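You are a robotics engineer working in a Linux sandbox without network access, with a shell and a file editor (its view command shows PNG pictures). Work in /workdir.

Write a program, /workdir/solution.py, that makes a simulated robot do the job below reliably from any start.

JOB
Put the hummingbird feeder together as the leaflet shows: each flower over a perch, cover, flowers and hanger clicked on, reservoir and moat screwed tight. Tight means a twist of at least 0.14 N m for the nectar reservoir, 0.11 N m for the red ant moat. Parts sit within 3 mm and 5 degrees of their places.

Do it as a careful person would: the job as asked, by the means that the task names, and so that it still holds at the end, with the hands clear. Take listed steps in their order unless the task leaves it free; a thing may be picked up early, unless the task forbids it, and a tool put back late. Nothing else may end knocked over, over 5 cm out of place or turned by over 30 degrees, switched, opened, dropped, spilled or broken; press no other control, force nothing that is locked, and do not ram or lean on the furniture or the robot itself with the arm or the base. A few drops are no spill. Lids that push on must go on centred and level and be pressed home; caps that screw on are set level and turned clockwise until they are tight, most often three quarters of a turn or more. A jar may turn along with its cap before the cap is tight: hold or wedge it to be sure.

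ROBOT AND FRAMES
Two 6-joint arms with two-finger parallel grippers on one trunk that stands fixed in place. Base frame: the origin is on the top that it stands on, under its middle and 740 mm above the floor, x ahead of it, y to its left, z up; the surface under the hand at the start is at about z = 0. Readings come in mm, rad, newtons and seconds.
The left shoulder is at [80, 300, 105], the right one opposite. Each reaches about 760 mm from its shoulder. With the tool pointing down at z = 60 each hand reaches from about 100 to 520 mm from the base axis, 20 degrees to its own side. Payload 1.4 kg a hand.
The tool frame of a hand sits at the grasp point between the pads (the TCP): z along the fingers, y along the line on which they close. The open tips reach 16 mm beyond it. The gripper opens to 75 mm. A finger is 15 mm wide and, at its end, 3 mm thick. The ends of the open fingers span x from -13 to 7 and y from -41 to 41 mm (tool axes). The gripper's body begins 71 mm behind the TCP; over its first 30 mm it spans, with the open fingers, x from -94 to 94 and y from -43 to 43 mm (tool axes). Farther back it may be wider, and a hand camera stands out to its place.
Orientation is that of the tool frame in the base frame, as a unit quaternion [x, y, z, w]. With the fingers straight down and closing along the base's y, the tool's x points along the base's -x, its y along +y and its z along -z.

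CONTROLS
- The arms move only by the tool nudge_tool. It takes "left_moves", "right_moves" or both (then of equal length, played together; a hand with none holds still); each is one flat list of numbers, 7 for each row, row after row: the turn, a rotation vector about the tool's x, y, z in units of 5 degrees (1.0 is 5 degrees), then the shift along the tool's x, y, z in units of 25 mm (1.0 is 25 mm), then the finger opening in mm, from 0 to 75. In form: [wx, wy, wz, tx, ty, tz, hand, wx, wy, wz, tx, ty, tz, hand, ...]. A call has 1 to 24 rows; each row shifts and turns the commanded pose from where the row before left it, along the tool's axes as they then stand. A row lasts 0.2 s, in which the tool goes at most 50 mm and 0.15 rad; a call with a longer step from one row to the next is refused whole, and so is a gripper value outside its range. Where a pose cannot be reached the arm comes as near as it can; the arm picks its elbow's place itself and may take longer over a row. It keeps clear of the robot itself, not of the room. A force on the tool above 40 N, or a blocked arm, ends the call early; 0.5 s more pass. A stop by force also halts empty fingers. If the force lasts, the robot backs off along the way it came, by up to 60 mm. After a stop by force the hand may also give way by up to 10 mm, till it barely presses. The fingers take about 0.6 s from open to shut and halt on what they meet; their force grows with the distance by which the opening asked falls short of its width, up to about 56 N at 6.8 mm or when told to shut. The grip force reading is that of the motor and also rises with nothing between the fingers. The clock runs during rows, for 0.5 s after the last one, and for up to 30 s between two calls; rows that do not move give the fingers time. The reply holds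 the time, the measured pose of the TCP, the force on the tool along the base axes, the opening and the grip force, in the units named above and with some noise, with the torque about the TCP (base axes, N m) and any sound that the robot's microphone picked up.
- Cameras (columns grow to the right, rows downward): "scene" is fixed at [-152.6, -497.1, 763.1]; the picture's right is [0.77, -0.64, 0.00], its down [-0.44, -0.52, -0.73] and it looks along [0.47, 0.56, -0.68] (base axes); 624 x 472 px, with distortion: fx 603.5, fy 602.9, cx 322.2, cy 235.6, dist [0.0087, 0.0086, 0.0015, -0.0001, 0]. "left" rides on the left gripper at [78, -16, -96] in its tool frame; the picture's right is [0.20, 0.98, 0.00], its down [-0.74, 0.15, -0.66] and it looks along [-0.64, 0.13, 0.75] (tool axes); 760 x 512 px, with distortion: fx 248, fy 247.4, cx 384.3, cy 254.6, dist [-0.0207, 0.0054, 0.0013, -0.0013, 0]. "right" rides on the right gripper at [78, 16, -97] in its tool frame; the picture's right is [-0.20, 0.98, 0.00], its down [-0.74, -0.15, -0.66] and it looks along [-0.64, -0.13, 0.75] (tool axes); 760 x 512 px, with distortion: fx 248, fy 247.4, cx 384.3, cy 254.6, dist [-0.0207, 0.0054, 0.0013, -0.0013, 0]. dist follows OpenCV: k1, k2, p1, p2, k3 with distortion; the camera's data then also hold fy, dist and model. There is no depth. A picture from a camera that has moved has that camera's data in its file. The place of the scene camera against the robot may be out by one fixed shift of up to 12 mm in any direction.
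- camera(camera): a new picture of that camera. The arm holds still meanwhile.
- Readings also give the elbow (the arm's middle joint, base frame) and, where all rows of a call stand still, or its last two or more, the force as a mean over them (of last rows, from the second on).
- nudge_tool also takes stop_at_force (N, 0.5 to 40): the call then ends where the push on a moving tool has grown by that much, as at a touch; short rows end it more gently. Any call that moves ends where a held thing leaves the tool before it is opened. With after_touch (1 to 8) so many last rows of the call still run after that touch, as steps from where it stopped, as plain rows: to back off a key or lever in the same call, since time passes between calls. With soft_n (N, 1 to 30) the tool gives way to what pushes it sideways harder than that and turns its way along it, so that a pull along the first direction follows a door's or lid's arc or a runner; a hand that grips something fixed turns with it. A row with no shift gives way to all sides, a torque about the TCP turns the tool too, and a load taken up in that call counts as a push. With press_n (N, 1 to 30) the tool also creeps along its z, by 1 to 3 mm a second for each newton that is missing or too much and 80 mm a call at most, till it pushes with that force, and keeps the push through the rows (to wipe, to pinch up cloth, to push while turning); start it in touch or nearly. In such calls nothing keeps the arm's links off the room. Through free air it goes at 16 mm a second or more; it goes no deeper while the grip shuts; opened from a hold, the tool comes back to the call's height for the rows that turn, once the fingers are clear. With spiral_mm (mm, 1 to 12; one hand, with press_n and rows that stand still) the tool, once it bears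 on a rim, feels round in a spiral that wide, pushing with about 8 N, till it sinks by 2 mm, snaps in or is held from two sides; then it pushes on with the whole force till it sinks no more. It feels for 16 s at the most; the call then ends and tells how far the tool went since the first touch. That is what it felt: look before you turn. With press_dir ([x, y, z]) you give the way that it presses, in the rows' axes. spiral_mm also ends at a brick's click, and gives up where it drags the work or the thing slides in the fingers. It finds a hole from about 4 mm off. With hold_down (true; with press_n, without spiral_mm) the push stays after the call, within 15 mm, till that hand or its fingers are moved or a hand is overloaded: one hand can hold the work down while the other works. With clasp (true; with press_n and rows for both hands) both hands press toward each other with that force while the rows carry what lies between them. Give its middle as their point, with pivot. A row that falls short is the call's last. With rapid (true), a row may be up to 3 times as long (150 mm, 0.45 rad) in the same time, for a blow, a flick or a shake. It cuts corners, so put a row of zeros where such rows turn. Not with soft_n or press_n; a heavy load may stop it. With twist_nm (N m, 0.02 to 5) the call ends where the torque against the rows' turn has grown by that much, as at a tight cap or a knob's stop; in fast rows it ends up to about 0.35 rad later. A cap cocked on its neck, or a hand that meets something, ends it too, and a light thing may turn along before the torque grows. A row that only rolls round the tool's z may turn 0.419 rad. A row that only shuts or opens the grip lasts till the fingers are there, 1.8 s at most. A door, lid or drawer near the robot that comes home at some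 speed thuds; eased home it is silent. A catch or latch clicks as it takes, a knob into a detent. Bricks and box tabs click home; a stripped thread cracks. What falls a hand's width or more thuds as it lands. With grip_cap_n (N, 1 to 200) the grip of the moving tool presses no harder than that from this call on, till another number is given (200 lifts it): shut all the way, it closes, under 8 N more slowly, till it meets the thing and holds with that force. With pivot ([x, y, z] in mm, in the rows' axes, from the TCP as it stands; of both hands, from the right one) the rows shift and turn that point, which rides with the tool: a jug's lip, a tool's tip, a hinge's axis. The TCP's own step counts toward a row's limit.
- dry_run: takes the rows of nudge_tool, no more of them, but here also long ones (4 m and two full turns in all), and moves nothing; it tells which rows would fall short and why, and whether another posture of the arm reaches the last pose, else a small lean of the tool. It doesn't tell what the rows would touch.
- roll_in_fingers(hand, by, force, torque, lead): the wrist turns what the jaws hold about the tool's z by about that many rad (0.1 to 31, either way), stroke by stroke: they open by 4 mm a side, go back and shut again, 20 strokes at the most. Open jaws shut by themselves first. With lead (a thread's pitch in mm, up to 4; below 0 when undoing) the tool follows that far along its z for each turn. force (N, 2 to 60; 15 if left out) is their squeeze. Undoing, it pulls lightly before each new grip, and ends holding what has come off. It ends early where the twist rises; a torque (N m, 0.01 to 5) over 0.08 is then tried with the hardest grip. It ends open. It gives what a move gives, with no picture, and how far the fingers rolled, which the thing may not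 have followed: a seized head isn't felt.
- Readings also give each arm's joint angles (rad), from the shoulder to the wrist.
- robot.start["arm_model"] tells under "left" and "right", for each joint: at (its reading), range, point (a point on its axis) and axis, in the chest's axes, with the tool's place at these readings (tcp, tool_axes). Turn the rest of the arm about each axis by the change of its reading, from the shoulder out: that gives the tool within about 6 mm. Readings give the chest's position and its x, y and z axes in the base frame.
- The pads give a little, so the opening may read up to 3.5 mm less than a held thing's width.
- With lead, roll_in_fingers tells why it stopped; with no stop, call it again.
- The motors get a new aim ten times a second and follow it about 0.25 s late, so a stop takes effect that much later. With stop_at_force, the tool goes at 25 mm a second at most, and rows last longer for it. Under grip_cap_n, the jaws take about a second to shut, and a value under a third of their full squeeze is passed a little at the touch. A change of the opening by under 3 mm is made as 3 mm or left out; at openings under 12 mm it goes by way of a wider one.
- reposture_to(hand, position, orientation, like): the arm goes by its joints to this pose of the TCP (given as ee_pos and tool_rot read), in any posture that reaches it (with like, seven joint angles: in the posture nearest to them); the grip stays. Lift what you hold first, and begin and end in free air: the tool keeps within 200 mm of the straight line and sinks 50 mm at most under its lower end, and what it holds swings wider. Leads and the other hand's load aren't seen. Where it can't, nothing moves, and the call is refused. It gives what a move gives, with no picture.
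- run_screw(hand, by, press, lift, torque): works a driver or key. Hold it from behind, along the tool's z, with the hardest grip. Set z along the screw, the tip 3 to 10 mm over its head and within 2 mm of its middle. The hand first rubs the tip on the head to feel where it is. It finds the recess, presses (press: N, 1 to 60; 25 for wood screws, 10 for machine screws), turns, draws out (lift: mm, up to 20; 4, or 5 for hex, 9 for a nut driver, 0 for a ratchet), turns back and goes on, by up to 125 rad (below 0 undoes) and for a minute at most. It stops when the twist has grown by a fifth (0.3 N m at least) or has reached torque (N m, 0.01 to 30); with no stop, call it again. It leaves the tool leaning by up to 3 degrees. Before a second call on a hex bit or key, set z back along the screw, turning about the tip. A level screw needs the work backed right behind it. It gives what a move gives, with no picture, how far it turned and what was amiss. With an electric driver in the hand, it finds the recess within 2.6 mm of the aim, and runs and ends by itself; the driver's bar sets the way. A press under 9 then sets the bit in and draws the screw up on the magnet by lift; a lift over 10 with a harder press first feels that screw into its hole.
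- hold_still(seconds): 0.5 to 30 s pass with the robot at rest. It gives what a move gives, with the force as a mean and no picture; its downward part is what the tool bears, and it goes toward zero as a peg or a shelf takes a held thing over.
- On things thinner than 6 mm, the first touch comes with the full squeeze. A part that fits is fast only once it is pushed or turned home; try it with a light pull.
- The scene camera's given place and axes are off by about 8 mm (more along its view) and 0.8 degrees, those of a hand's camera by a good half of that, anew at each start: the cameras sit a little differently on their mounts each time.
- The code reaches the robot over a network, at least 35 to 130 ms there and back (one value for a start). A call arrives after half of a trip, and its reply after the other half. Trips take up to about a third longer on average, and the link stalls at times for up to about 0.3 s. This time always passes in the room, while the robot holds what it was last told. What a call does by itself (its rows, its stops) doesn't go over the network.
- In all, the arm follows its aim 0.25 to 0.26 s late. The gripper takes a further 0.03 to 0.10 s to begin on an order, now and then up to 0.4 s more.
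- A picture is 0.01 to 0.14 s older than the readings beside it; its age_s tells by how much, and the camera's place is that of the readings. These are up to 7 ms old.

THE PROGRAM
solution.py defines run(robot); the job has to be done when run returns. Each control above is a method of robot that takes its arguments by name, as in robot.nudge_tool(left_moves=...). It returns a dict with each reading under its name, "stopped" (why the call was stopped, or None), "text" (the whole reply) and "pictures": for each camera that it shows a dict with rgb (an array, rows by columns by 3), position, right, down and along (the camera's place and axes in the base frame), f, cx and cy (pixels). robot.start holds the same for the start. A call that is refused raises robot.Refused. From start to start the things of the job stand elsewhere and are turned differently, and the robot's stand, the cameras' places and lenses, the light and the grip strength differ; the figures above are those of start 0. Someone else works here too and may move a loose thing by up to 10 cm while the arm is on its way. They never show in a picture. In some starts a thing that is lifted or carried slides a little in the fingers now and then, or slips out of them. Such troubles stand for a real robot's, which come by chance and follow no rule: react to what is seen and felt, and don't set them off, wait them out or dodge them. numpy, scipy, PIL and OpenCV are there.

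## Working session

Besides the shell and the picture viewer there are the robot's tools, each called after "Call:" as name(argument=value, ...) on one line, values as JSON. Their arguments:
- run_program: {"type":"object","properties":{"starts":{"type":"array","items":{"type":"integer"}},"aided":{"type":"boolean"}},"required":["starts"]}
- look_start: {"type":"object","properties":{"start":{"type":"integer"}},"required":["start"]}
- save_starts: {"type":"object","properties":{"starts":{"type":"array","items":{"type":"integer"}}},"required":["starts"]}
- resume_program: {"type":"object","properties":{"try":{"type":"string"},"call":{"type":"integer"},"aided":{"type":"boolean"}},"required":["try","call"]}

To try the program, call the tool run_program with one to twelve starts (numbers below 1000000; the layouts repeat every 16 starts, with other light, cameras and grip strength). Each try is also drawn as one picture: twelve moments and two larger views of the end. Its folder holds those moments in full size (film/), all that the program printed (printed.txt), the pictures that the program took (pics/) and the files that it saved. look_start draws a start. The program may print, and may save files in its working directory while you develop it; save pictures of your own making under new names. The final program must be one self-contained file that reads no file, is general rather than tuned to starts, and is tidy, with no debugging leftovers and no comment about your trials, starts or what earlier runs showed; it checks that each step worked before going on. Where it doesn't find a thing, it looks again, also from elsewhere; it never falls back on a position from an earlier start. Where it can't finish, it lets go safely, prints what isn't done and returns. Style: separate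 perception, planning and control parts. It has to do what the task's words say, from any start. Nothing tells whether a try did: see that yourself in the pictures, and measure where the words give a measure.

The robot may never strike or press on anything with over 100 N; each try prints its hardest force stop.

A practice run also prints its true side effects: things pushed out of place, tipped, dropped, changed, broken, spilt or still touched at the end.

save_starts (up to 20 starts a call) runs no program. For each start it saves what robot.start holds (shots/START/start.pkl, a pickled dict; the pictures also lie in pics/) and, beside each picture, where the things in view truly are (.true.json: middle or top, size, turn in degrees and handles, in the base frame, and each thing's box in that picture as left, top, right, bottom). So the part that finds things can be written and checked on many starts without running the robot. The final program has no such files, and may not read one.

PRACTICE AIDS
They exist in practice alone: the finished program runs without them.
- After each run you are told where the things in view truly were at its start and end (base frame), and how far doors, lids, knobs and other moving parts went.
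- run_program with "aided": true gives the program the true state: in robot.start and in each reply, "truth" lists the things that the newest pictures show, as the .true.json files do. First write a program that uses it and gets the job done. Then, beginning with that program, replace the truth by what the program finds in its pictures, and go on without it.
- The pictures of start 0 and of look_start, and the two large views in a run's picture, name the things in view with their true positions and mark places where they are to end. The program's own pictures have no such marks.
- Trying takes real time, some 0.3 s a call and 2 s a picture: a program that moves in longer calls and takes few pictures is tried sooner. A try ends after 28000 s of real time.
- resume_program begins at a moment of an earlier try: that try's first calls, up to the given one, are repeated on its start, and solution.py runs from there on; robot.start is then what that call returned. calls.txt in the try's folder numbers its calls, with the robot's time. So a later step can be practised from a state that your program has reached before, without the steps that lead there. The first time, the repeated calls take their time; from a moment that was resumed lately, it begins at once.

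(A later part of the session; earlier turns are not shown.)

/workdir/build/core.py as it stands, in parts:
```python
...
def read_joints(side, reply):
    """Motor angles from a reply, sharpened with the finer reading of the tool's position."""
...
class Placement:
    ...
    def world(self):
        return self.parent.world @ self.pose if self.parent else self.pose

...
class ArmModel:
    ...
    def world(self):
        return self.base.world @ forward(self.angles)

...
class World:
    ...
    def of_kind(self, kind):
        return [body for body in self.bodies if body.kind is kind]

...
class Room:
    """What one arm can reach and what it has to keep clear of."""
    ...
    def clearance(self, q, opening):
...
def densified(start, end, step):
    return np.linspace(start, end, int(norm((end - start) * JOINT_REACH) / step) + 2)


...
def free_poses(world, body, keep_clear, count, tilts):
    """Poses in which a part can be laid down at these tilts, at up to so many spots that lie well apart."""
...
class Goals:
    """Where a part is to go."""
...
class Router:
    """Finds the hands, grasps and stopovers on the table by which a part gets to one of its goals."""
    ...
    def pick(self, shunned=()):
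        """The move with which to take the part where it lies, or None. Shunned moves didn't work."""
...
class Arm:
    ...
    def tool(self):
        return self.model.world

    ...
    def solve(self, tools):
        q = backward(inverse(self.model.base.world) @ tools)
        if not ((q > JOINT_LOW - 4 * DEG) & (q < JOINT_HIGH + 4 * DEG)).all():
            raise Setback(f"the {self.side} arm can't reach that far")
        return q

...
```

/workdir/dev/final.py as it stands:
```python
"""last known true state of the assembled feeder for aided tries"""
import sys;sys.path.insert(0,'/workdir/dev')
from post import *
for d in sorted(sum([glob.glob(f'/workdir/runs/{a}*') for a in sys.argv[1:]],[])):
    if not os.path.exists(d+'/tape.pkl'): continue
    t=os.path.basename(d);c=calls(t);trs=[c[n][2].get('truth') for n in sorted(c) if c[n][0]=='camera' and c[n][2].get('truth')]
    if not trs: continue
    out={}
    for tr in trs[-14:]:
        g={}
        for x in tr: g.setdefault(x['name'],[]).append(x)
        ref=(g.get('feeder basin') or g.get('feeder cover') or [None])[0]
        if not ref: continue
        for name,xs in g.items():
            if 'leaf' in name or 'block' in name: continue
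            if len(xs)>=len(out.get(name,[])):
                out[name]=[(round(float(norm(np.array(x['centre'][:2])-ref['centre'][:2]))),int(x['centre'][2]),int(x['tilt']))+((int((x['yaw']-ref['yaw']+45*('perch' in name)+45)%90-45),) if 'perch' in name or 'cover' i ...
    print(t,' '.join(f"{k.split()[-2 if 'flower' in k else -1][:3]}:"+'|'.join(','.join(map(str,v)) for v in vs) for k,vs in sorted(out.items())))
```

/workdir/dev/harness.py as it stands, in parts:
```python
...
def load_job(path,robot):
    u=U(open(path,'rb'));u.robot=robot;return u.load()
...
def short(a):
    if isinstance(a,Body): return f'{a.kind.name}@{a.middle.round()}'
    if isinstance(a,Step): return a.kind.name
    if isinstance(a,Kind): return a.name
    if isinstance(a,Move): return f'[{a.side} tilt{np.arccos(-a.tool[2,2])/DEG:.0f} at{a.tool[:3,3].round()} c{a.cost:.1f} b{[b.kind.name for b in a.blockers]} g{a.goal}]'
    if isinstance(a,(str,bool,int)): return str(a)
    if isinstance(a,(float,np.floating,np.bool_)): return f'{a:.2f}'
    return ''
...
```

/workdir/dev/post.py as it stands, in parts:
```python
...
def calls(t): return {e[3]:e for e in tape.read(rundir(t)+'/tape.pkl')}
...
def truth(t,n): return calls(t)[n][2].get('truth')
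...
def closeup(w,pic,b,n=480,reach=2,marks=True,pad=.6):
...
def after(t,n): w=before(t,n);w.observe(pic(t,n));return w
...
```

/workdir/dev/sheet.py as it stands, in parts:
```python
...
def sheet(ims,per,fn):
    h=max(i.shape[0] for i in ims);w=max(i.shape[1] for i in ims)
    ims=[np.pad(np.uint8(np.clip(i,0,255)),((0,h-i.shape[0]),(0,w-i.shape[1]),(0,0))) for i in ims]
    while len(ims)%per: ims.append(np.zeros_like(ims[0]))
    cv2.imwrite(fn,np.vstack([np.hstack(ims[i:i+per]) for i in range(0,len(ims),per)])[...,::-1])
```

```bash
cd /workdir; python3 dev/final.py 072_start90 2>&1 | tail -8 | cut -c1-250; echo; sed -n '/^ 34[0-9] /,/^ 354 /p' runs/072_start91/log.txt | cut -c1-170 | head -40
```

```text
072_start90 bas:0,13,0 cov:0,34,0,1 per:98,14,3,0|98,14,3,0|98,14,3,0|97,14,3,0 han:0,229,0 res:0,107,0 moa:0,189,0 rin:0,13,0 flo:49,41,0|49,42,1|49,42,0|49,41,0

 340    701     . r 3r F[0.7 0.5 0.9] Tz0.00 w42.3 z67.6
 341    703     . r 8r F[-0.3  0.8 -1.5] Tz-0.03 w42.3 z110.3
 342    703   LOOK right 0.6s lea floF~[0.6 0.2 0.2] floF floF perF perF perF perF covF
 342    703 == CK a flower
 342    703 examine(flower flower@[271.  44.  41.]) -> True 0.0s
 342    703 == CK a flower
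 342    703 pick() -> [right tilt56 at[ 742. -213.   29.] c7.7 b[] gNone] 1.2s
 342    703 take(flower@[ 752. -213.   11.] [right tilt56 at[ 742. -213.   29.] c7.7 b[] gNone])
 342    703  approach(flower@[ 752. -213.   11.] [right tilt56 at[ 742. -213.   29.] c7.7 b[] gNone])
 343    709      . r 17r F[-3.9 -1.8 -0.2] Tz-0.02 w42.3 z93.2
 344    713      . r 17r F[-1.5  0.4  0.3] Tz0.03 w42.3 z85.2
 344    713   travel() -> True 0.1s
 345    713   LOOK right 0.7s lea moa12 flo14
 346    715     . r 4r F[ 4.6  0.6 -0.4] Tz-0.02 w42.3 z73.7
 347    717     . r 7r F[-6.3 -1.7  0.3] Tz0.01 w42.3 z54.9
 348    717   LOOK right 0.4s moa12 flo14
 349    719     . r 4r F[ 1.9 -1.4  2.2] Tz0.11 w42.3 z43.0
 350    720     . r 3r F[-5.9 -1.5  0. ] Tz0.01 w42.3 z49.5
 351    722     . r 3r F[-3.6 -0.7  0.7] Tz-0.03 w9.0 z53.3
 351    722   SETBACK the fingers missed the flower
 351    722 PRINT Trying again: the fingers missed the flower.
 351    722 == CK a flower
 351    722 let_go(29.00)
 352    724    . r 3r F[-4.5 -0.1  0. ] Tz0.01 w29.1 z52.9
 353    726    . r 8r F[-0.5 -0.9 -0.7] Tz-0.02 w29.1 z99.4
 354    726  LOOK right 1.3s lea moa12 flo13
```

```bash
cd /workdir; sed -n '/^ 37[2-9] /p' runs/072_start93/log.txt | cut -c1-170 | head -32; echo; sed -n '/^ 65[2-9] /p;/^ 66[0-4] /p' runs/072_start101/log.txt | cut -c1-170 | head -32
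```

```text
 372    806     . l 4r F[-0.6  2.7  3.2] Tz-0.05 w56.6 z134.7
 373    808     . l 4r F[-5.1 -2.6  7.6] Tz0.01 w56.6 z134.3
 373    808  insert(10.20) -> 0.91 0.1s
 374    809    . l 4r F[ 0.5  0.6 -1.8] Tz0.02 w56.6 z135.4
 374    809  let_go(75)
 375    811     . l 3r F[-0.3  0.2 -0.6] Tz0.00 w74.6 z134.4
 376    813     . l 8r F[ 1.2  2.9 -0.6] Tz0.01 w74.6 z136.2
 377    813   LOOK left 0.9s lea floF covF dry17 resF~[-0.7 0.  0.8] han17 moa18 floF floF floF
 377    813 == CK a reservoir
 377    813 examine(reservoir reservoir@[282.  40. 114.]) -> True 0.0s
 377    813 screw(reservoir reservoir@[282.  40. 114.])
 377    813  stow(hanger@[274. 194.   8.])
 377    813   pick() -> [left tilt1 at[289. 172.  24.] c3.2 b[] gNone] 1.4s
 377    813   take(hanger@[274. 194.   8.] [left tilt1 at[289. 172.  24.] c3.2 b[] gNone])
 377    813    approach(hanger@[274. 194.   8.] [left tilt1 at[289. 172.  24.] c3.2 b[] gNone])
 378    821        . r 20r F[0.9 0.5 1. ] Tz0.00 w42.3 z190.4
 378    821     travel() -> True 1.3s
 378    821     travel() -> False 2.6s
 378    821     travel() -> False 2.6s
 378    821     travel() -> False 2.7s
 378    821     travel() -> False 2.8s
 378    821     SETBACK the left arm has no clear path
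 378    821 PRINT Trying again: the left arm has no clear path.
 378    821 == CK a reservoir
 378    821 screw(reservoir reservoir@[282.  40. 114.])
 378    821  stow(hanger@[274. 194.   8.])
 378    821   pick() -> [left tilt1 at[289. 172.  24.] c3.2 b[] gNone] 1.3s
 378    821   take(hanger@[274. 194.   8.] [left tilt1 at[289. 172.  24.] c3.2 b[] gNone])
 378    821    approach(hanger@[274. 194.   8.] [left tilt1 at[289. 172.  24.] c3.2 b[] gNone])
 378    821     travel() -> False 2.8s
 378    821     travel() -> False 2.7s
 378    821     travel() -> False 2.5s

 652   1380    . l 4r F[-1.9  1.9 -7. ] Tz0.01 w17.0 z232.1
 652   1380  let_go(38)
 653   1382     . l 3r F[ 0.6 -1.5  1.1] Tz0.00 w38.0 z233.8
 654   1384     . l 8r F[ 1.6 -2.4  2.4] Tz-0.05 w38.0 z233.0
 655   1384   LOOK left 0.7s lea floF dry8 perF perF floF hanF~[ 1.6 -0.1 -0.8] resF floF moaF covF floF perF
 655   1384 == CK a hanger
 655   1384 examine(hanger hanger@[295.  -7. 229.]) -> True 0.0s
 655   1384 == CK a hanger
 655   1384 == CK review 
 655   1384  make_out(perch@[383.  32.  14.])
 655   1384   look_at_part(perch@[383.  32.  14.])
 656   1391       . l 23r F[-0.7 -0.1  1.1] Tz-0.01 w38.0 z90.4
 656   1391    travel() -> True 0.6s
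 657   1391    LOOK left 1.8s lea floF dry8 perF~[-0.4 2.5 -0.3] perF-~[ 1.5 -1.2 0.6] perF~[ 2.2 1.6 -0.1] floF hanF resF floF moaF covF floF perF~[-1.2 -0.4 0.5]
 657   1391 examine(perch perch@[384.  32.  14.]) -> True 2.8s
 657   1391 == CK review 
 657   1391  make_out(perch@[205. -45.  15.])
 657   1391   look_at_part(perch@[205. -45.  15.])
 657   1391    travel() -> False 2.4s
 657   1391    travel() -> False 1.8s
 657   1391    travel() -> False 2.4s
 658   1407       . r 23r F[0.3 1.3 0.3] Tz-0.01 w68.2 z215.1
 659   1408       . r 21r F[0.  1.  1.7] Tz0.01 w68.2 z206.6
 659   1408     SETBACK the right arm fell short
 659   1408 PRINT Trying again: the right arm fell short.
 659   1408 == CK review 
 659   1408  make_out(perch@[205. -45.  15.])
 659   1408   look_at_part(perch@[205. -45.  15.])
 660   1415       . r 22r F[1.3 2.5 1. ] Tz0.00 w68.2 z214.6
 661   1420       . r 22r F[0.1 0.7 0.2] Tz0.00 w68.2 z78.6
 661   1420    travel() -> True 1.9s
 662   1420    LOOK right 1.0s lea floF dry8 perF~[ 1.5 -1.4 1. ] perF-~[ 2.3 1.7 -0.1] floF resF floF covF perF~[-1.3 -0.4 0.4]
```

```bash
cd /workdir; dev/pp <<'E'
f=sorted(glob.glob('/workdir/runs/072_start93/ck/378_*'))[0]
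job=load_job(f,None);w=job.world;b=w.of_kind(HANGER)[0]
poses=free_poses(w,b,job.keep_clear,6,b.kind.tilts);g=Goals(poses,keep_clear=job.keep_clear)
m=Router(w,b,g).pick(job.handler.failed_grasps);print(short(m),m.grip.opening,m.lift,m.tool.round(2))
room=Room(w,'left');q=job.arms['left'].solve(m.hover);c=room.clearance(np.array([room.arm.angles,q]),m.grip.opening)
print('q0',room.arm.angles/DEG,'goal',q/DEG,'low',room.low/DEG,room.high/DEG)
print([t.kind.name for t in room.things]);print(c.things,c.robot,c.table,c.overhang)
print('tool now',room.arm.world[:3,3],room.arm.world[:3,2], 'right',w.arms['right'].world[:3,3])
qq=densified(room.arm.angles,q,15);print(room.clearance(qq,m.grip.opening).least)
E
dev/pp <<'E'
c=calls('072_start101')
for n in (656,658,659,660,661):
    e=c[n]
    if e[0]=='nudge_tool': print(n,read_joints('right',e[2])/DEG,e[2]['text'][:300].replace('\n',' | '))
E
```

```text
[left tilt1 at[289. 172.  24.] c3.2 b[] gNone] 46 40.16623733095524 [[ -0.6   0.8   0.  289.2]
 [  0.8   0.6  -0.  172.3]
 [ -0.   -0.   -1.   24.2]
 [  0.    0.    0.    1. ]]
q0 [ -81.2   18.7   99.6   79.5  -71.9 -108.9] goal [-33.4  11.3 106.9  61.5   1.3  21.2] low [-147.5  -87.4   35.6  -87.9  -87.6 -118. ] [147.8 118.  175.   87.6  87.9 115.6]
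['leaflet', 'flower', 'baffle', 'perch', 'cover', 'basin', 'drying block', 'reservoir', 'perch', 'hanger', 'perch', 'perch', 'moat', 'flower', 'flower', 'flower']
[[40.  40.  40.  40.  40.  40.  40.   4.8 40.  40.  40.  40.  40.  40.  40.  40. ]
 [40.  40.  40.  40.  40.  40.  40.   9.7 40.  26.9 40.  40.  40.  40.  40.  40. ]] [40. 40.] [66.7 48.3] [0. 0.]
tool now [242.6  28.2 133. ] [ 0.9  0.2 -0.3] right [ 270.1 -288.5  187. ]
[  4.8  -2.1  -2.3  -3.5  -5.4  -5.2  -6.1  -9.8 -11.9 -13.3 -13.  -13.7 -19.8 -15.9 -14.8 -16.9 -17.9 -18.5 -18.2 -17.2 -15.9 -13.6 -15.5 -18.8 -19.7 -16.3 -12.9  -9.6  -6.1  -2.6   1.1   4.    6.7
   9.7]
656 [ -0.1 -17.6 104.6  80.6   2.3   0.4] clock: 1390.7 | left_ee_pos: [440.6, 3.0, 90.4] | left_tool_rot: [0.748, 0.575, -0.24, 0.228] | left_wrist_force: [-0.7, -0.1, 1.1] | left_mean force: [-0.47, 0.08, 0.72] | left_wrist_torque: [-0.02, 0.0, -0.01] | left_grip_width: 38.0 | left_grasp_force: 0.1 | left_joint angles: [0.532, 0.63, 0.0, 1.18, 1.045, 0.9
658 [ 65.2  15.2  66.2  84.2   6.2 -18.2] clock: 1406.8 | left_ee_pos: [440.7, 3.2, 89.2] | left_tool_rot: [0.748, 0.576, -0.24, 0.227] | left_wrist_force: [-1.0, 0.5, 0.1] | left_mean force: [-1.63, 0.36, 0.18] | left_wrist_torque: [0.03, 0.03, 0.01] | left_grip_width: 38.0 | left_grasp_force: 0.1 | left_joint angles: [0.531, 0.632, 0.0, 1.18, 1.045, 0.95
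659 [ 66.8  15.5  68.2  83.6   7.3 -23.9] clock: 1408.0 | left_ee_pos: [440.7, 3.2, 89.1] | left_tool_rot: [0.748, 0.576, -0.24, 0.227] | left_wrist_force: [-1.1, 0.6, -0.7] | left_wrist_torque: [0.01, 0.0, -0.02] | left_grip_width: 38.0 | left_grasp_force: 0.0 | left_joint angles: [0.531, 0.632, 0.0, 1.18, 1.045, 0.951, -1.208] | left_elbow: [211.9, 211.0
660 [48.4  9.7 72.5 86.7 -1.  21.2] clock: 1415.2 | left_ee_pos: [440.7, 3.2, 88.8] | left_tool_rot: [0.748, 0.576, -0.24, 0.227] | left_wrist_force: [-1.5, 0.8, 0.1] | left_mean force: [-0.99, 0.71, 0.34] | left_wrist_torque: [0.01, 0.03, -0.01] | left_grip_width: 38.0 | left_grasp_force: 0.1 | left_joint angles: [0.531, 0.634, 0.0, 1.18, 1.045, 0.9
661 [ 33.4   8.6 109.3  72.6  -7.   52.5] clock: 1420.1 | left_ee_pos: [440.7, 3.2, 88.7] | left_tool_rot: [0.748, 0.576, -0.24, 0.227] | left_wrist_force: [0.2, 0.7, 0.3] | left_mean force: [-0.85, 0.24, 0.07] | left_wrist_torque: [0.05, 0.04, 0.0] | left_grip_width: 38.0 | left_grasp_force: 0.1 | left_joint angles: [0.531, 0.634, 0.0, 1.18, 1.045, 0.951,
```

```bash
cd /workdir; dev/pp <<'E'
ims=[];t='072_start91'
for n in (345,348,354):
    w=after(t,n);b=[b for b in w.of_kind(FLOWER) if not b.parent][0];p=pic(t,n)
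    ims.append(closeup(w,p,b,400,marks=True,pad=1.6))
    T=[x for x in truth(t,n) if 'flower' in x['name'] and x['centre'][0]>700][0]
    print(n,b.middle,T['centre'],T['tilt'],w.arms['right'].world[:3,3],b.seen)
sheet(ims,3,'/tmp/sheet.png')
c=calls(t)
for n in range(346,353):
    if c[n][0]=='nudge_tool': print(n,read_joints('right',c[n][2])/DEG,c[n][2]['right_ee_pos'],{k:v for k,v in c[n][1].items() if 'moves' not in k})
E
grep -l "flower@\[ 75" runs/0[5-7]*/log.txt | while read f; do echo $f; grep -A16 "approach(flower@\[ 75" $f | grep "approach\|close\|SETB" | cut -c1-140| head -3; done
```

```text
345 [ 752.4 -214.9   10.9] [760.0, -203.0, 11.0] 0 [ 727.4 -215.2   67.1] True
348 [ 752.4 -215.2   10.9] [760.0, -203.0, 11.0] 0 [ 744.8 -218.2   37. ] True
354 [ 761.3 -221.9   12. ] [767.0, -210.0, 12.0] 70 [ 747.4 -216.2   80. ] True
346 [  6.9  52.4  60.5   7.2 -11.1 -36.7] [724.6, -213.6, 73.7] {}
347 [  7.4  59.   53.8   5.8 -10.6 -36.6] [744.8, -205.8, 54.9] {}
349 [  7.6  58.8  56.3   4.  -10.6 -36.2] [741.0, -204.6, 43.0] {}
350 [  7.7  58.8  55.6   3.9 -10.4 -36.2] [743.4, -202.9, 49.5] {}
351 [  7.6  58.8  55.6   2.7 -10.1 -36.3] [746.8, -204.5, 53.3] {'grip_cap_n': 40}
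352 [  7.7  58.8  55.5   2.8 -10.1 -36.3] [746.6, -203.6, 52.9] {}
runs/054_start43/log.txt
 350    707  approach(flower@[ 753. -213.   11.] [right tilt53 at[ 744. -214.   30.] c7.6 b[] gNone])
 355    719  close() ->  0.0s
runs/056_start59/log.txt
 350    759  approach(flower@[ 750. -215.   11.] [right tilt53 at[ 742. -216.   30.] c7.7 b[] gNone])
 357    775   SETBACK the fingers missed the flower
runs/057_start59/log.txt
runs/057_start75/log.txt
 377    786  approach(flower@[ 752. -215.   11.] [right tilt56 at[ 742. -216.   29.] c7.7 b[] gNone])
 386    805  close() ->  0.0s
runs/072_start91/log.txt
 342    703  approach(flower@[ 752. -213.   11.] [right tilt56 at[ 742. -213.   29.] c7.7 b[] gNone])
 351    722   SETBACK the fingers missed the flower
```

View /tmp/sheet.png

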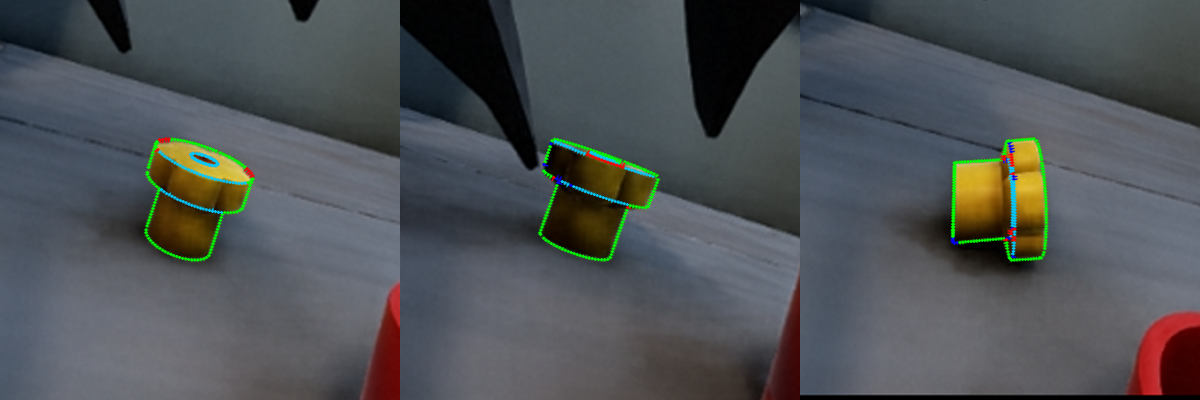

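```bash
cd /workdir; sed -n 1,141p src/30_kinematics.py; grep -n "class ArmModel" -A75 src/50_filter.py
```

```text
# ======================================================================================
# Models: the arms
# ======================================================================================

SIDES = {"left": 1, "right": -1}
JOINT_AXES = (Z, Y, Y, Y, X, Z)
ELBOW = 2
JOINT_PLACES = np.array([[0, 0, 105], [20, 0, 0], [0, 0, 264], [-60, 0, 245], [0, 0, 74], [0, 0, 0]], float)
TOOL_PLACE = np.array([44, 0, 166.3])
JOINT_LOW = np.array([-2.58, -1.535, 0.035, -1.535, -1.535, -2.059])
STRAIGHTEST = 35 * DEG  # with the elbow any straighter, the arm no longer follows its aim well
JOINT_HIGH = np.array([2.58, 2.059, 3.054, 1.535, 1.535, 2.059])
LINK_WEIGHTS = 9.81 * np.array([0, 1.47, 0.98, 0.47, 0.4, 0.6])
LINK_CENTRES = np.array([[0, 0, 0], [0, 0, 132], [-30, 0, 122], [0, 0, 37], [0, 0, 15], [0, 0, 70]], float)


def nominal_base(side):
    return shift([60, 300 * SIDES[side], 0])


def link_frames(q):
    """Frames of the six links and of the tool, relative to the arm's base: (..., 7, 4, 4)."""
    frames, frame = [], np.eye(4)
    for joint, axis in enumerate(JOINT_AXES):
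        frame = frame @ shift(JOINT_PLACES[joint]) @ spin(q[..., joint], axis)
        frames.append(frame)
    return np.stack(frames + [frame @ shift(TOOL_PLACE)], -3)


def forward(q):
    return link_frames(q)[..., 6, :, :]


def backward(tool):
    """Joint angles for tool pose(s) relative to the arm's base; NaN where out of reach."""
    x, y, z = np.moveaxis(apply(tool, -TOOL_PLACE) - JOINT_PLACES[0], -1, 0)
    pan = np.arctan2(y, x)
    hand = spin(-pan) @ tool
    tilt = (np.arctan2(hand[..., 0, 2], hand[..., 2, 2]) + 1) % (2 * np.pi) - 1
    out = np.hypot(x, y) - JOINT_PLACES[1, X] - JOINT_PLACES[4, Z] * np.sin(tilt)
    z = z - JOINT_PLACES[4, Z] * np.cos(tilt)
    upper, fore = norm(JOINT_PLACES[2:4])
    cosine = (out ** 2 + z ** 2 - upper ** 2 - fore ** 2) / (2 * upper * fore)
    bend = np.arccos(np.where(abs(cosine) < 0.985, cosine, np.nan))
    shoulder = np.arctan2(out, z) - np.arctan2(fore * np.sin(bend), upper + fore * cosine)
    elbow = bend + np.arctan2(-JOINT_PLACES[3, X], JOINT_PLACES[3, Z])
    return np.stack([pan, shoulder, elbow, tilt - shoulder - elbow, -np.arcsin(np.clip(hand[..., 1, 2], -1, 1)),
                     np.arctan2(hand[..., 1, 0], hand[..., 1, 1])], -1)


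def joint_twists(frames):
    """Twist of each joint (6 x 6, one column a joint) in the frame that the frames are given in."""
    axes = frames[np.arange(6), :3, JOINT_AXES]
    return np.c_[axes, np.cross(frames[:6, :3, 3], axes)].T


def joint_torques(frames, point, force):
    """Torques that a force at a point puts on the joints."""
    return joint_twists(frames).T @ np.r_[np.cross(point, force), force] / 1000


def gravity_torques(q):
    frames = link_frames(q)
    centres = np.einsum("lij,lj->li", frames[:6, :3, :3], LINK_CENTRES) + frames[:6, :3, 3]
    wrenches = np.c_[np.cross(UP, centres), np.tile(-UP, (6, 1))] * LINK_WEIGHTS[:, None]
    return np.triu(joint_twists(frames).T @ wrenches.T).sum(1) / 1000


def read_joints(side, reply):
    """Motor angles from a reply, sharpened with the finer reading of the tool's position."""
    angles, sign = reply[side + "_joint angles"], -SIDES[side]
    q = np.array([sign * angles[0], angles[1], angles[3], angles[4], sign * (angles[5] - np.pi / 2), sign * angles[6]])
    frames = nominal_base(side) @ link_frames(q)
    tip, twists = frames[6, :3, 3], joint_twists(frames)
    lever = twists[3:] + np.cross(twists[:3].T, tip).T
    return q + lever.T @ np.linalg.solve(lever @ lever.T + 1e5 * np.eye(3), reply[side + "_ee_pos"] - tip)


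# Cross-sections of a finger from its root to its tip: z and x of its front and of its back,
# then how far its inner front, outer front and outer back edges lie outside the pad.
FINGER_TIP = [(-12.1, 7, -13.7, -26.9, 0, 7.2, 6.7), (7.2, 7, 6.5, -12.8, 0, 3.8, 3.2), (15, 7, 16, -3.3, 0, 2.3, 2.3)]
FINGER_ROOTS = {
    -1: [(-62.3, -40, -63.2, -94, 4, 23.7, 24), (-61.9, 7, -58.2, -75, 4.8, 24.4, 24),
         (-54.2, 7, -54.3, -45, 2.6, 24.5, 22)],
    1: [(-73, 7, -70, -75, 4, 25, 24), (-65, 7, -58, -75, 4, 22.8, 24), (-48.3, 7, -53.3, -55.8, 2.6, 22.6, 22)]}


def mirror(sign):
    """The right hand is the left one mirrored along the tool's y."""
    return np.diag([1.0, sign, 1, 1])


@lru_cache(maxsize=64)
def hand_shapes(side, width):
    """The fingers and the gripper's body in the tool frame."""
    pad = width / 2
    fingers = [placed(mirror(sign * SIDES[side]), loft([
        [(xb, pad, zb), (xf, pad + inner, zf), (xf, pad + outer, zf), (xb, pad + back, zb)]
        for zf, xf, zb, xb, inner, outer, back in root + FINGER_TIP])) for sign, root in FINGER_ROOTS.items()]
    body = [box((-94, -5), (-46, 46), (-100, -71)), box((-25, 9), (pad - 34, pad + 27), (-85, -65))]
    return Shape(fingers), Shape([placed(mirror(SIDES[side]), piece) for piece in body])


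def beads(start, end, count, radius):
    """A row of spheres, each as x, y, z and radius."""
    return np.c_[np.linspace(start, end, count), np.full(count, radius)]


LINK_SPHERES = {
    0: np.vstack([beads((0, 0, -70), (0, 0, -35), 2, 42), beads((20, -12, 0), (20, 12, 0), 2, 42)]),
    1: np.vstack([beads((0, 0, 45), (0, 0, 220), 6, 36), beads((0, -14, 264), (0, 14, 264), 2, 44)]),
    2: np.vstack([beads((-30, 0, 20), (-60, 0, 55), 2, 46), beads((-68, -18, 24), (-68, 18, 24), 2, 30),
                  beads((-60, 0, 95), (-60, 0, 215), 5, 35), beads((-60, -12, 245), (-60, 12, 245), 2, 38)]),
    3: np.vstack([beads((-10, 0, 38), (0, 0, 74), 2, 38), beads((-58, 0, 74), (-30, 0, 74), 2, 39)]),
    5: beads((0, 0, 25), (0, 0, 55), 2, 35)}
POLE_SPHERES = np.vstack([beads((0, 0, 18), (0, 0, 18), 1, 50), beads((0, 0, 60), (0, 0, 60), 1, 36),
                          beads((-13, 0, 95), (-165, 0, 547), 14, 26), beads((-160, 0, 590), (-115, 0, 650), 2, 60)])
BASE_SPHERES = len(LINK_SPHERES[0])
UPPER_SPHERES = BASE_SPHERES + len(LINK_SPHERES[1])
FINGER_SPHERES = 66
PLATE = Shape([box((-36, 36), (-100, 100), (0, 4))])


@lru_cache(maxsize=256)
def hand_spheres(side, width):
    """Spheres that cover the hand in the tool frame: the fingers first, from their tips back."""
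    finger = np.vstack([beads((-1, 1.3, 13.5), (4.5, 1.3, 13.5), 3, 2.4), beads((-8, 1.8, 7), (4.2, 1.8, 7), 4, 2.8),
                        beads((-14, 2.4, 0), (3.6, 2.4, 0), 5, 3.4), beads((-19, 3.2, -7.5), (3, 3.2, -7.5), 5, 4.2),
                        beads((-24, 4.6, -16), (2, 4.6, -16), 4, 5.8), beads((-30, 7.2, -27), (0, 7.2, -27), 4, 8),
                        beads((-38, 10.5, -40), (-2, 10.5, -40), 3, 11), beads((-82, 13, -59), (-4, 13, -57), 5, 14)])
    finger[:, Y] += width / 2
    body = np.vstack([np.c_[lattice(np.linspace(-76, -12, 3), np.linspace(-28, 28, 3), [-86]), np.full(9, 21)],
                      beads((12, -8, -104), (58, -14, -104), 4, 9), beads((81, -16, -101), (81, -16, -101), 1, 16.5)])
    fingers = np.stack([finger, finger * [1, -1, 1, 1]], 1).reshape(-1, 4)
    return np.vstack([fingers, body * [1, SIDES[side], 1, 1]])


def link_spheres(frames):
    """Centres (..., n, 3) and radii of the spheres that cover the links."""
    centres = [apply(frames[..., link, :, :], spheres[:, :3]) for link, spheres in LINK_SPHERES.items()]
    return np.concatenate(centres, -2), np.concatenate([spheres[:, 3] for spheres in LINK_SPHERES.values()])
89:class ArmModel:
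90-    """Turns motor readings into the true place of an arm. Like a placement, it stands for the tool."""
91-    SLOP = np.array([0.06, 0.06, 0.08, 0.15, 0.15, 0.15]) * DEG
92-
93-    def __init__(self, belief, side, start):
94-        self.side, self.motors, self.width = side, read_joints(side, start), start[side + "_grip_width"]
95-        self.base = Placement(belief, nominal_base(side), variances([0.8 * DEG] * 3, [7, 7, 5]))
96-        self.offsets, self.slop = np.zeros(6), np.zeros(6)
97-        self.compliance = np.array([0.05, 0.05, 0.15, 0.6, 1.2, 1.2]) * DEG
98-        belief.add(self, variances(np.array([1.5, 1.5, 1.5, 2.5, 2.5, 3.5]) * DEG,
99-                                   np.array([0, 0.06, 0.15, 0.4, 0.6, 0]) * DEG, self.SLOP))
100-        self.slop_span = slice(self.span.stop - 6, self.span.stop)
101-
102-    def correct(self, step):
103-        self.offsets, self.compliance, self.slop = (self.offsets, self.compliance, self.slop) + step.reshape(3, 6)
104-
105-    def move_to(self, motors):
106-        """What the model leaves unexplained changes as the joints move."""
107-        keep = np.exp(-norm(motors - self.motors) / 0.6)
108-        self.belief.loosen(self.slop_span, variances(self.SLOP) * (1 - keep ** 2), keep)
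109-        self.motors, self.slop = motors, self.slop * keep
110-
111-    def errors(self, angles):
112-        return self.offsets + self.slop + self.compliance * gravity_torques(angles)
113-
114-    def motors_for(self, angles):
115-        return angles - self.errors(angles - self.errors(angles))
116-
117-    @property
118-    def angles(self):
119-        return self.motors + self.errors(self.motors)
120-
121-    @property
122-    def world(self):
123-        return self.base.world @ forward(self.angles)
124-
125-    def jacobian(self):
126-        frames = link_frames(self.angles)
127-        to_tool = adjoint(inverse(frames[6]))
128-        rows, twists = to_tool @ self.base.jacobian(), to_tool @ joint_twists(frames)
129-        rows[:, self.span] = np.c_[twists, twists * gravity_torques(self.motors), twists]
130-        return rows
131-
132-    def spheres(self, angles=None, fingers=False):
133-        """Spheres over the links and the hand, as the arm stands or at other angles."""
134-        frames = self.base.world @ link_frames(self.angles if angles is None else angles)
135-        hand = hand_spheres(self.side, round(self.width))[0 if fingers else FINGER_SPHERES:]
136-        return np.r_[np.c_[link_spheres(frames)], np.c_[apply(frames[6], hand[:, :3]), hand[:, 3]]]
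137-
138-
139-SUPPORTED, CONVINCING = 0.62, 0.7  # shares of a silhouette that lie on edges
140-# Colours in Lab, for the step to expect across an edge.
141-LAB = {RED: (45, 55, 35), PINK: (70, 14, 4), YELLOW: (80, -10, 70), GREEN: (45, -32, 22), WHITE: (90, 0, 1),
142-       BLACK: (15, 0, 0), TAN: (62, 8, 28), CREAM: (80, 1, 5), None: (62, 0, -1)}
143-
144-
145-def contrast(inside, outside):
146-    """The direction of the colour step across an edge. The faint edges of clear plastic count for more."""
147-    step = np.subtract(LAB[outside], LAB[inside]) * [0.3, 1, 1]
148-    return step / norm(step) * (2.5 if inside == PINK else 1) if norm(step) > 3 else np.zeros(3)
149-
150-
151-@dataclass
152-class Fit:
153-    """Poses of some solids in the camera frame, measured on their outlines."""
154-    poses: list
155-    rows: np.ndarray      # whitened weights on the stacked twists of the poses
156-    offsets: np.ndarray   # what is left of the whitened misfit at these poses
157-    support: np.ndarray   # for each solid, the share of its silhouette that lies on edges
158-    detail: np.ndarray    # the same for all its edges, inner ones included
159-    extent: np.ndarray    # the number of points on its silhouette
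160-
161-    @property
162-    def overall(self):
163-        return np.average(self.support, weights=self.extent + 1)
164-
```

```bash
cd /workdir && wc -l src/* && ls dev dev/versions | head -100 && cat src/60_room.py
```

```text
    20 src/00_head.py
   210 src/10_geometry.py
   111 src/20_shapes.py
   141 src/30_kinematics.py
   158 src/40_edges.py
   273 src/45_search.py
   225 src/50_filter.py
   466 src/55_world.py
   200 src/60_room.py
   422 src/65_grasps.py
   294 src/70_control.py
   593 src/80_task.py
  3113 total
dev:
__pycache__
ba.py
base0.py
build.py
calib.py
contact.py
data.py
ed.py
eng.py
errm.py
exp_askew.py
exp_bias.py
exp_cock.py
exp_drop.py
exp_jitter.py
exp_spiral.py
exp_topple.py
final.py
fitfing.py
grasps16.py
harness.py
kin0.py
lg.sh
lib1.py
lib2.py
limit.json
mock.py
post.py
pp
prof.py
reach.py
replay.py
rests.py
resume.json
righting.py
shapes.py
sheet.py
show.py
sight.py
solution_harness.py
tape.py
twist.py
versions
yaw.py

dev/versions:
055.py
057.py
058.py
072_core.py
# ======================================================================================
# Planning: clearance, paths and viewpoints
# ======================================================================================

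ROOMY = 40.0  # a gap this wide is as good as any
JOINT_REACH = np.array([400, 400, 330, 240, 190, 100])  # how far the hand moves for a radian of each joint
PARKED = backward(shift([205, 0, 185]) @ tool_down(0, 15 * DEG))


def other_side(side):
    return "right" if side == "left" else "left"


class Cluster:
    """Spheres that stand still, as an obstacle."""

    def __init__(self, spheres):
        self.centres, self.radii = spheres[:, :3], spheres[:, 3]
        self.low, self.high = (self.centres - spheres[:, 3:]).min(0), (self.centres + spheres[:, 3:]).max(0)

    def gaps(self, points, radii, limit):
        radii = np.broadcast_to(radii, points.shape[:-1])
        result = np.full(radii.shape, float(limit))
        near = norm(points - np.clip(points, self.low, self.high)) < radii + limit
        result[near] = (cdist(points[near], self.centres) - self.radii).min(1) - radii[near]
        return result


@dataclass
class Clearance:
    """Gaps between an arm and its surroundings, one row for each posture."""
    things: np.ndarray
    robot: np.ndarray
    table: np.ndarray
    overhang: np.ndarray  # how far the arm stands out of the space that is known to have no walls

    @property
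    def least(self):
        return np.c_[self.things, self.robot, self.table].min(1)


class Room:
    """What one arm can reach and what it has to keep clear of."""
    ROBOT_MARGIN, ARM_MARGIN, JOINT_MARGIN = 12, 8, 1.5 * DEG

    def __init__(self, world, side, without=(), other_parked=False):
        self.side, self.arm, self.floor = side, world.arms[side], world.floor
        self.base, carried = self.arm.base.world, world.carried_by(self.arm)
        self.things = [body for body in world.bodies if body not in carried and body not in without]
        self.load = np.zeros((0, 4))
        for body in carried:
            if body not in without:
                points = body.kind.shape.samples(max(4, body.kind.shape.radius // 7))
                self.load = np.r_[self.load, np.c_[apply(inverse(self.arm.world) @ body.world, points),
                                                   np.ones(len(points))]]
        other = world.arms[other_side(side)]
        spheres = other.spheres(PARKED if other_parked else None, fingers=True)
        self.clusters = [Cluster(POLE_SPHERES), Cluster(spheres + [0, 0, 0, self.ARM_MARGIN])]
        errors = self.arm.errors(self.arm.angles)
        self.low, self.high = JOINT_LOW + errors.clip(min=0), JOINT_HIGH + errors.clip(max=0)
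        self.low[ELBOW] = STRAIGHTEST + errors[ELBOW]

    def reach(self, tools):
        """Joint angles for tool poses, and by how much they stay within their ranges (below 0: not at all)."""
        q = backward(inverse(self.base) @ tools)
        return q, np.nan_to_num(np.minimum(q - self.low, self.high - q).min(-1) - self.JOINT_MARGIN, nan=-1)

    def clearance(self, q, opening):
        frames = self.base @ link_frames(q)
        links, link_radii = link_spheres(frames)
        hand = np.r_[hand_spheres(self.side, round(opening)), self.load]
        centres = np.concatenate([links[:, BASE_SPHERES:], apply(frames[:, 6], hand[:, :3])], 1)
        radii = np.r_[link_radii[BASE_SPHERES:], hand[:, 3]]
        bottoms = centres[..., Z] - radii
        things = np.full((len(q), len(self.things)), ROOMY)
        for column, body in enumerate(self.things):
            shape, middle = body.kind.shape, body.middle
            rows, spheres = np.nonzero(abs(centres[..., X] - middle[X]) < radii + shape.radius + ROOMY)
            near = norm(centres[rows, spheres] - middle) < radii[spheres] + shape.radius + ROOMY
            rows, spheres = rows[near], spheres[near]
            gaps = shape.gaps(apply(inverse(body.world), centres[rows, spheres]), radii[spheres], ROOMY)
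            np.minimum.at(things[:, column], rows, gaps)
        robot = [cluster.gaps(centres, radii, ROOMY + self.ROBOT_MARGIN).min(1) for cluster in self.clusters]
        outer = np.unique(np.r_[np.arange(0, len(hand), 7), np.flatnonzero(hand[:, 3] > 8)]) - len(hand)
        robot.append((norm(centres[:, outer, None] - links[:, None, :UPPER_SPHERES]) - radii[outer, None]
                      - link_radii[:UPPER_SPHERES]).min((1, 2)))
        robot = (np.min(robot, 0) - self.ROBOT_MARGIN).clip(max=ROOMY)
        bulky = radii > 8
        overhang = (self.floor.beyond(centres[:, bulky]) + radii[bulky]).max(1).clip(0)
        return Clearance(things, robot, bottoms.min(1), overhang)


def densified(start, end, step):
    return np.linspace(start, end, int(norm((end - start) * JOINT_REACH) / step) + 2)


def waypoints(room, start, goal, random):
    """Postures that a path may pass: above and behind both ends, and at random between them."""
    ends = room.base @ forward(np.array([start, goal]))
    escapes = [shift(distance * direction / norm(direction)) @ tool for tool in ends for distance in (30, 65, 110)
               for direction in (UP, 0.2 * UP - tool[:3, Z], 1.2 * UP - tool[:3, Z])]
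    count = 70
    blends = start + random.uniform(-0.1, 1.1, (count, 1)) * (goal - start)
    lifted = shift(random.normal(0, 35, (count, 3)) + random.uniform(30, 170, (count, 1)) * UP) @ forward(blends)
    drawn_in = (spin(blends[:, 0]) @ shift(random.uniform([160, 0, 110], [360, 0, 320], (count, 3)))
                @ tool_down(0, random.uniform(0, 1, count)))
    q = backward(np.concatenate([inverse(room.base) @ escapes, lifted, drawn_in]))
    q[-count:, 4:] = blends[:, 4:] * random.uniform(0, 1, (count, 2))
    return np.clip(q[np.isfinite(q).all(1)], room.low + room.JOINT_MARGIN, room.high - room.JOINT_MARGIN)


def find_path(room, goal, opening, random):
    """A path of joint angles to the goal and the gap all along it, or None. Loads are carried low."""
    def judge(q):
        clearance = room.clearance(q, opening)
        crowding = 0.5 * (ROOMY / clearance.least.clip(1, ROOMY) - 1) ** 2
        height = ramp(clearance.table, 55, 250) * (len(room.load) > 0)
        return clearance.least, 1 + crowding + (clearance.overhang / 15) ** 2 + 2 * height
    nodes = np.r_[[room.arm.angles, goal], waypoints(room, room.arm.angles, goal, random)]
    gaps, rates = judge(nodes)
    if gaps[1] < -1:
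        return None
    narrowest = min(5, gaps[:2].min() - 2)
    usable = (gaps > max(narrowest, 5)) | (np.arange(len(nodes)) < 2)
    nodes, rates = nodes[usable], np.r_[1, 1, rates[usable][2:]]
    costs = 25 + cdist(nodes * JOINT_REACH, nodes * JOINT_REACH) * np.minimum(rates, rates[:, None])
    checked, best, least = {}, None, np.inf
    for _ in range(120):
        totals, previous = dijkstra(costs, indices=0, return_predecessors=True)
        if totals[1] >= 0.85 * least:
            break
        legs, node = [], 1
        while node:
            legs.insert(0, (previous[node], node))
            node = previous[node]
        for a, b in legs:
            if (a, b) not in checked:
                q = densified(nodes[a], nodes[b], 7)
                gaps, rates = judge(q)
                checked[a, b], checked[b, a] = (q, gaps), (q[::-1], gaps[::-1])
                length = norm((nodes[b] - nodes[a]) * JOINT_REACH)
                costs[a, b] = costs[b, a] = 25 + length * rates.mean() if gaps.min() >= narrowest else np.inf
        total = sum(costs[leg] for leg in legs)
        if total < least:
            best, least = legs, total
    if best is None:
        return None
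    return tuple(np.concatenate([checked[leg][part][k > 0:] for k, leg in enumerate(best)]) for part in (0, 1))


def way_out(room, tool, opening, distance):
    """The pose to which the open hand best draws back from a tool pose in a straight line."""
    shares, options = np.linspace(0, 1, 9), []
    for up, back, flat in ((1, 0, 0), (1, 0.6, 0), (0.5, 1, 0), (0, 1, 0), (-0.25, 1, 0), (0, 1, 1)):
        direction = up * UP - back * tool[:3, Z] * [1, 1, 1 - flat] + 1e-6
        tools = shift(np.outer(shares, distance * direction / norm(direction))) @ tool
        q, spare = room.reach(tools)
        count = max(1, int(np.cumprod(spare > -room.JOINT_MARGIN / 2).sum()))
        clearance = room.clearance(np.nan_to_num(q[:count]), opening)
        gaps = clearance.least
        options.append((3 * min(gaps.min() - gaps[0], 0) + min(gaps[-1], 20) + count + 2 * up
                        - clearance.overhang[-1] / 4, tools[count - 1]))
    return max(options, key=lambda option: option[0])[1]


def viewpoints(world, side, points, weights, distances, subjects=(), shunned=()):
    """Postures from which the hand's camera sees the weighted points well, best first.

    The subjects are the things that the points belong to; shunned are camera places that didn't help.
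    """
    room, mount, random, count = Room(world, side), world.cameras[side].pose, world.random, 2500
    weights = weights / weights.sum()
    aims = points[random.choice(len(points), count, p=weights)]
    outward = np.arctan2(*(aims - room.base[:3, 3])[:, 1::-1].T)
    turns = tool_down(outward + random.uniform(-1.8, 1.8, count), random.uniform(-0.5, 1.4, count))
    rays = random.uniform([-0.7, -0.75, 1], [0.7, -0.3, 1], (count, 3))
    offsets = rays / norm(rays)[:, None] * random.uniform(*distances, (count, 1))
    tools = shift(aims - (turns @ mount @ shift(offsets))[:, :3, 3]) @ turns
    q, spare = room.reach(tools)
    usable = np.flatnonzero((spare > 0.05) & (tools[:, Z, 3] > 70))[:600]
    q, cameras = q[usable], tools[usable] @ mount
    clearance, local = room.clearance(q, room.arm.width), apply(inverse(cameras), points)
    slopes = local[..., :2] / local[..., 2:].clip(1)
    framed = (abs(slopes[..., X]) < 1.25) & (abs(slopes[..., Y] + 0.52) < 0.4)
    steep = ramp((cameras[:, None, Z, 3] - points[:, Z] / 2) / norm(local), 0, 0.5)
    worth = weights * framed * steep * (distances[0] / norm(local)).clip(max=1) ** 0.7
    costs = (clearance.overhang / 60 + 0.02 * norm(q - room.arm.angles) + 1 - ramp(clearance.least, 20, ROOMY)
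             + sum(0.4 * ramp(-norm(cameras[:, :3, 3] - eye), -110, 0) for eye in shunned))
    values = np.where(clearance.least > 20, worth.sum(1) - costs, -np.inf)
    best = [index for index in np.argsort(-values)[:24] if np.isfinite(values[index])]
    other = world.arms[other_side(side)]
    spheres = np.r_[POLE_SPHERES, other.spheres()]
    solids = [(body.kind.shape, body.world) for body in world.bodies if body not in subjects]
    solids.append((hand_shapes(other.side, round(max(other.width, 1), 1))[0], other.world))
    for index in best:
        to_camera = inverse(cameras[index])
        depths = np.minimum(first_hits(slopes[index], [(shape, to_camera @ pose) for shape, pose in solids])[0],
                            sphere_depths(slopes[index], apply(to_camera, spheres[:, :3]), spheres[:, 3]))
        values[index] = worth[index] @ (depths > local[index, :, Z] - 3) - costs[index]
    return [(values[index], q[index]) for index in sorted(best, key=lambda index: -values[index])[:3]]
```

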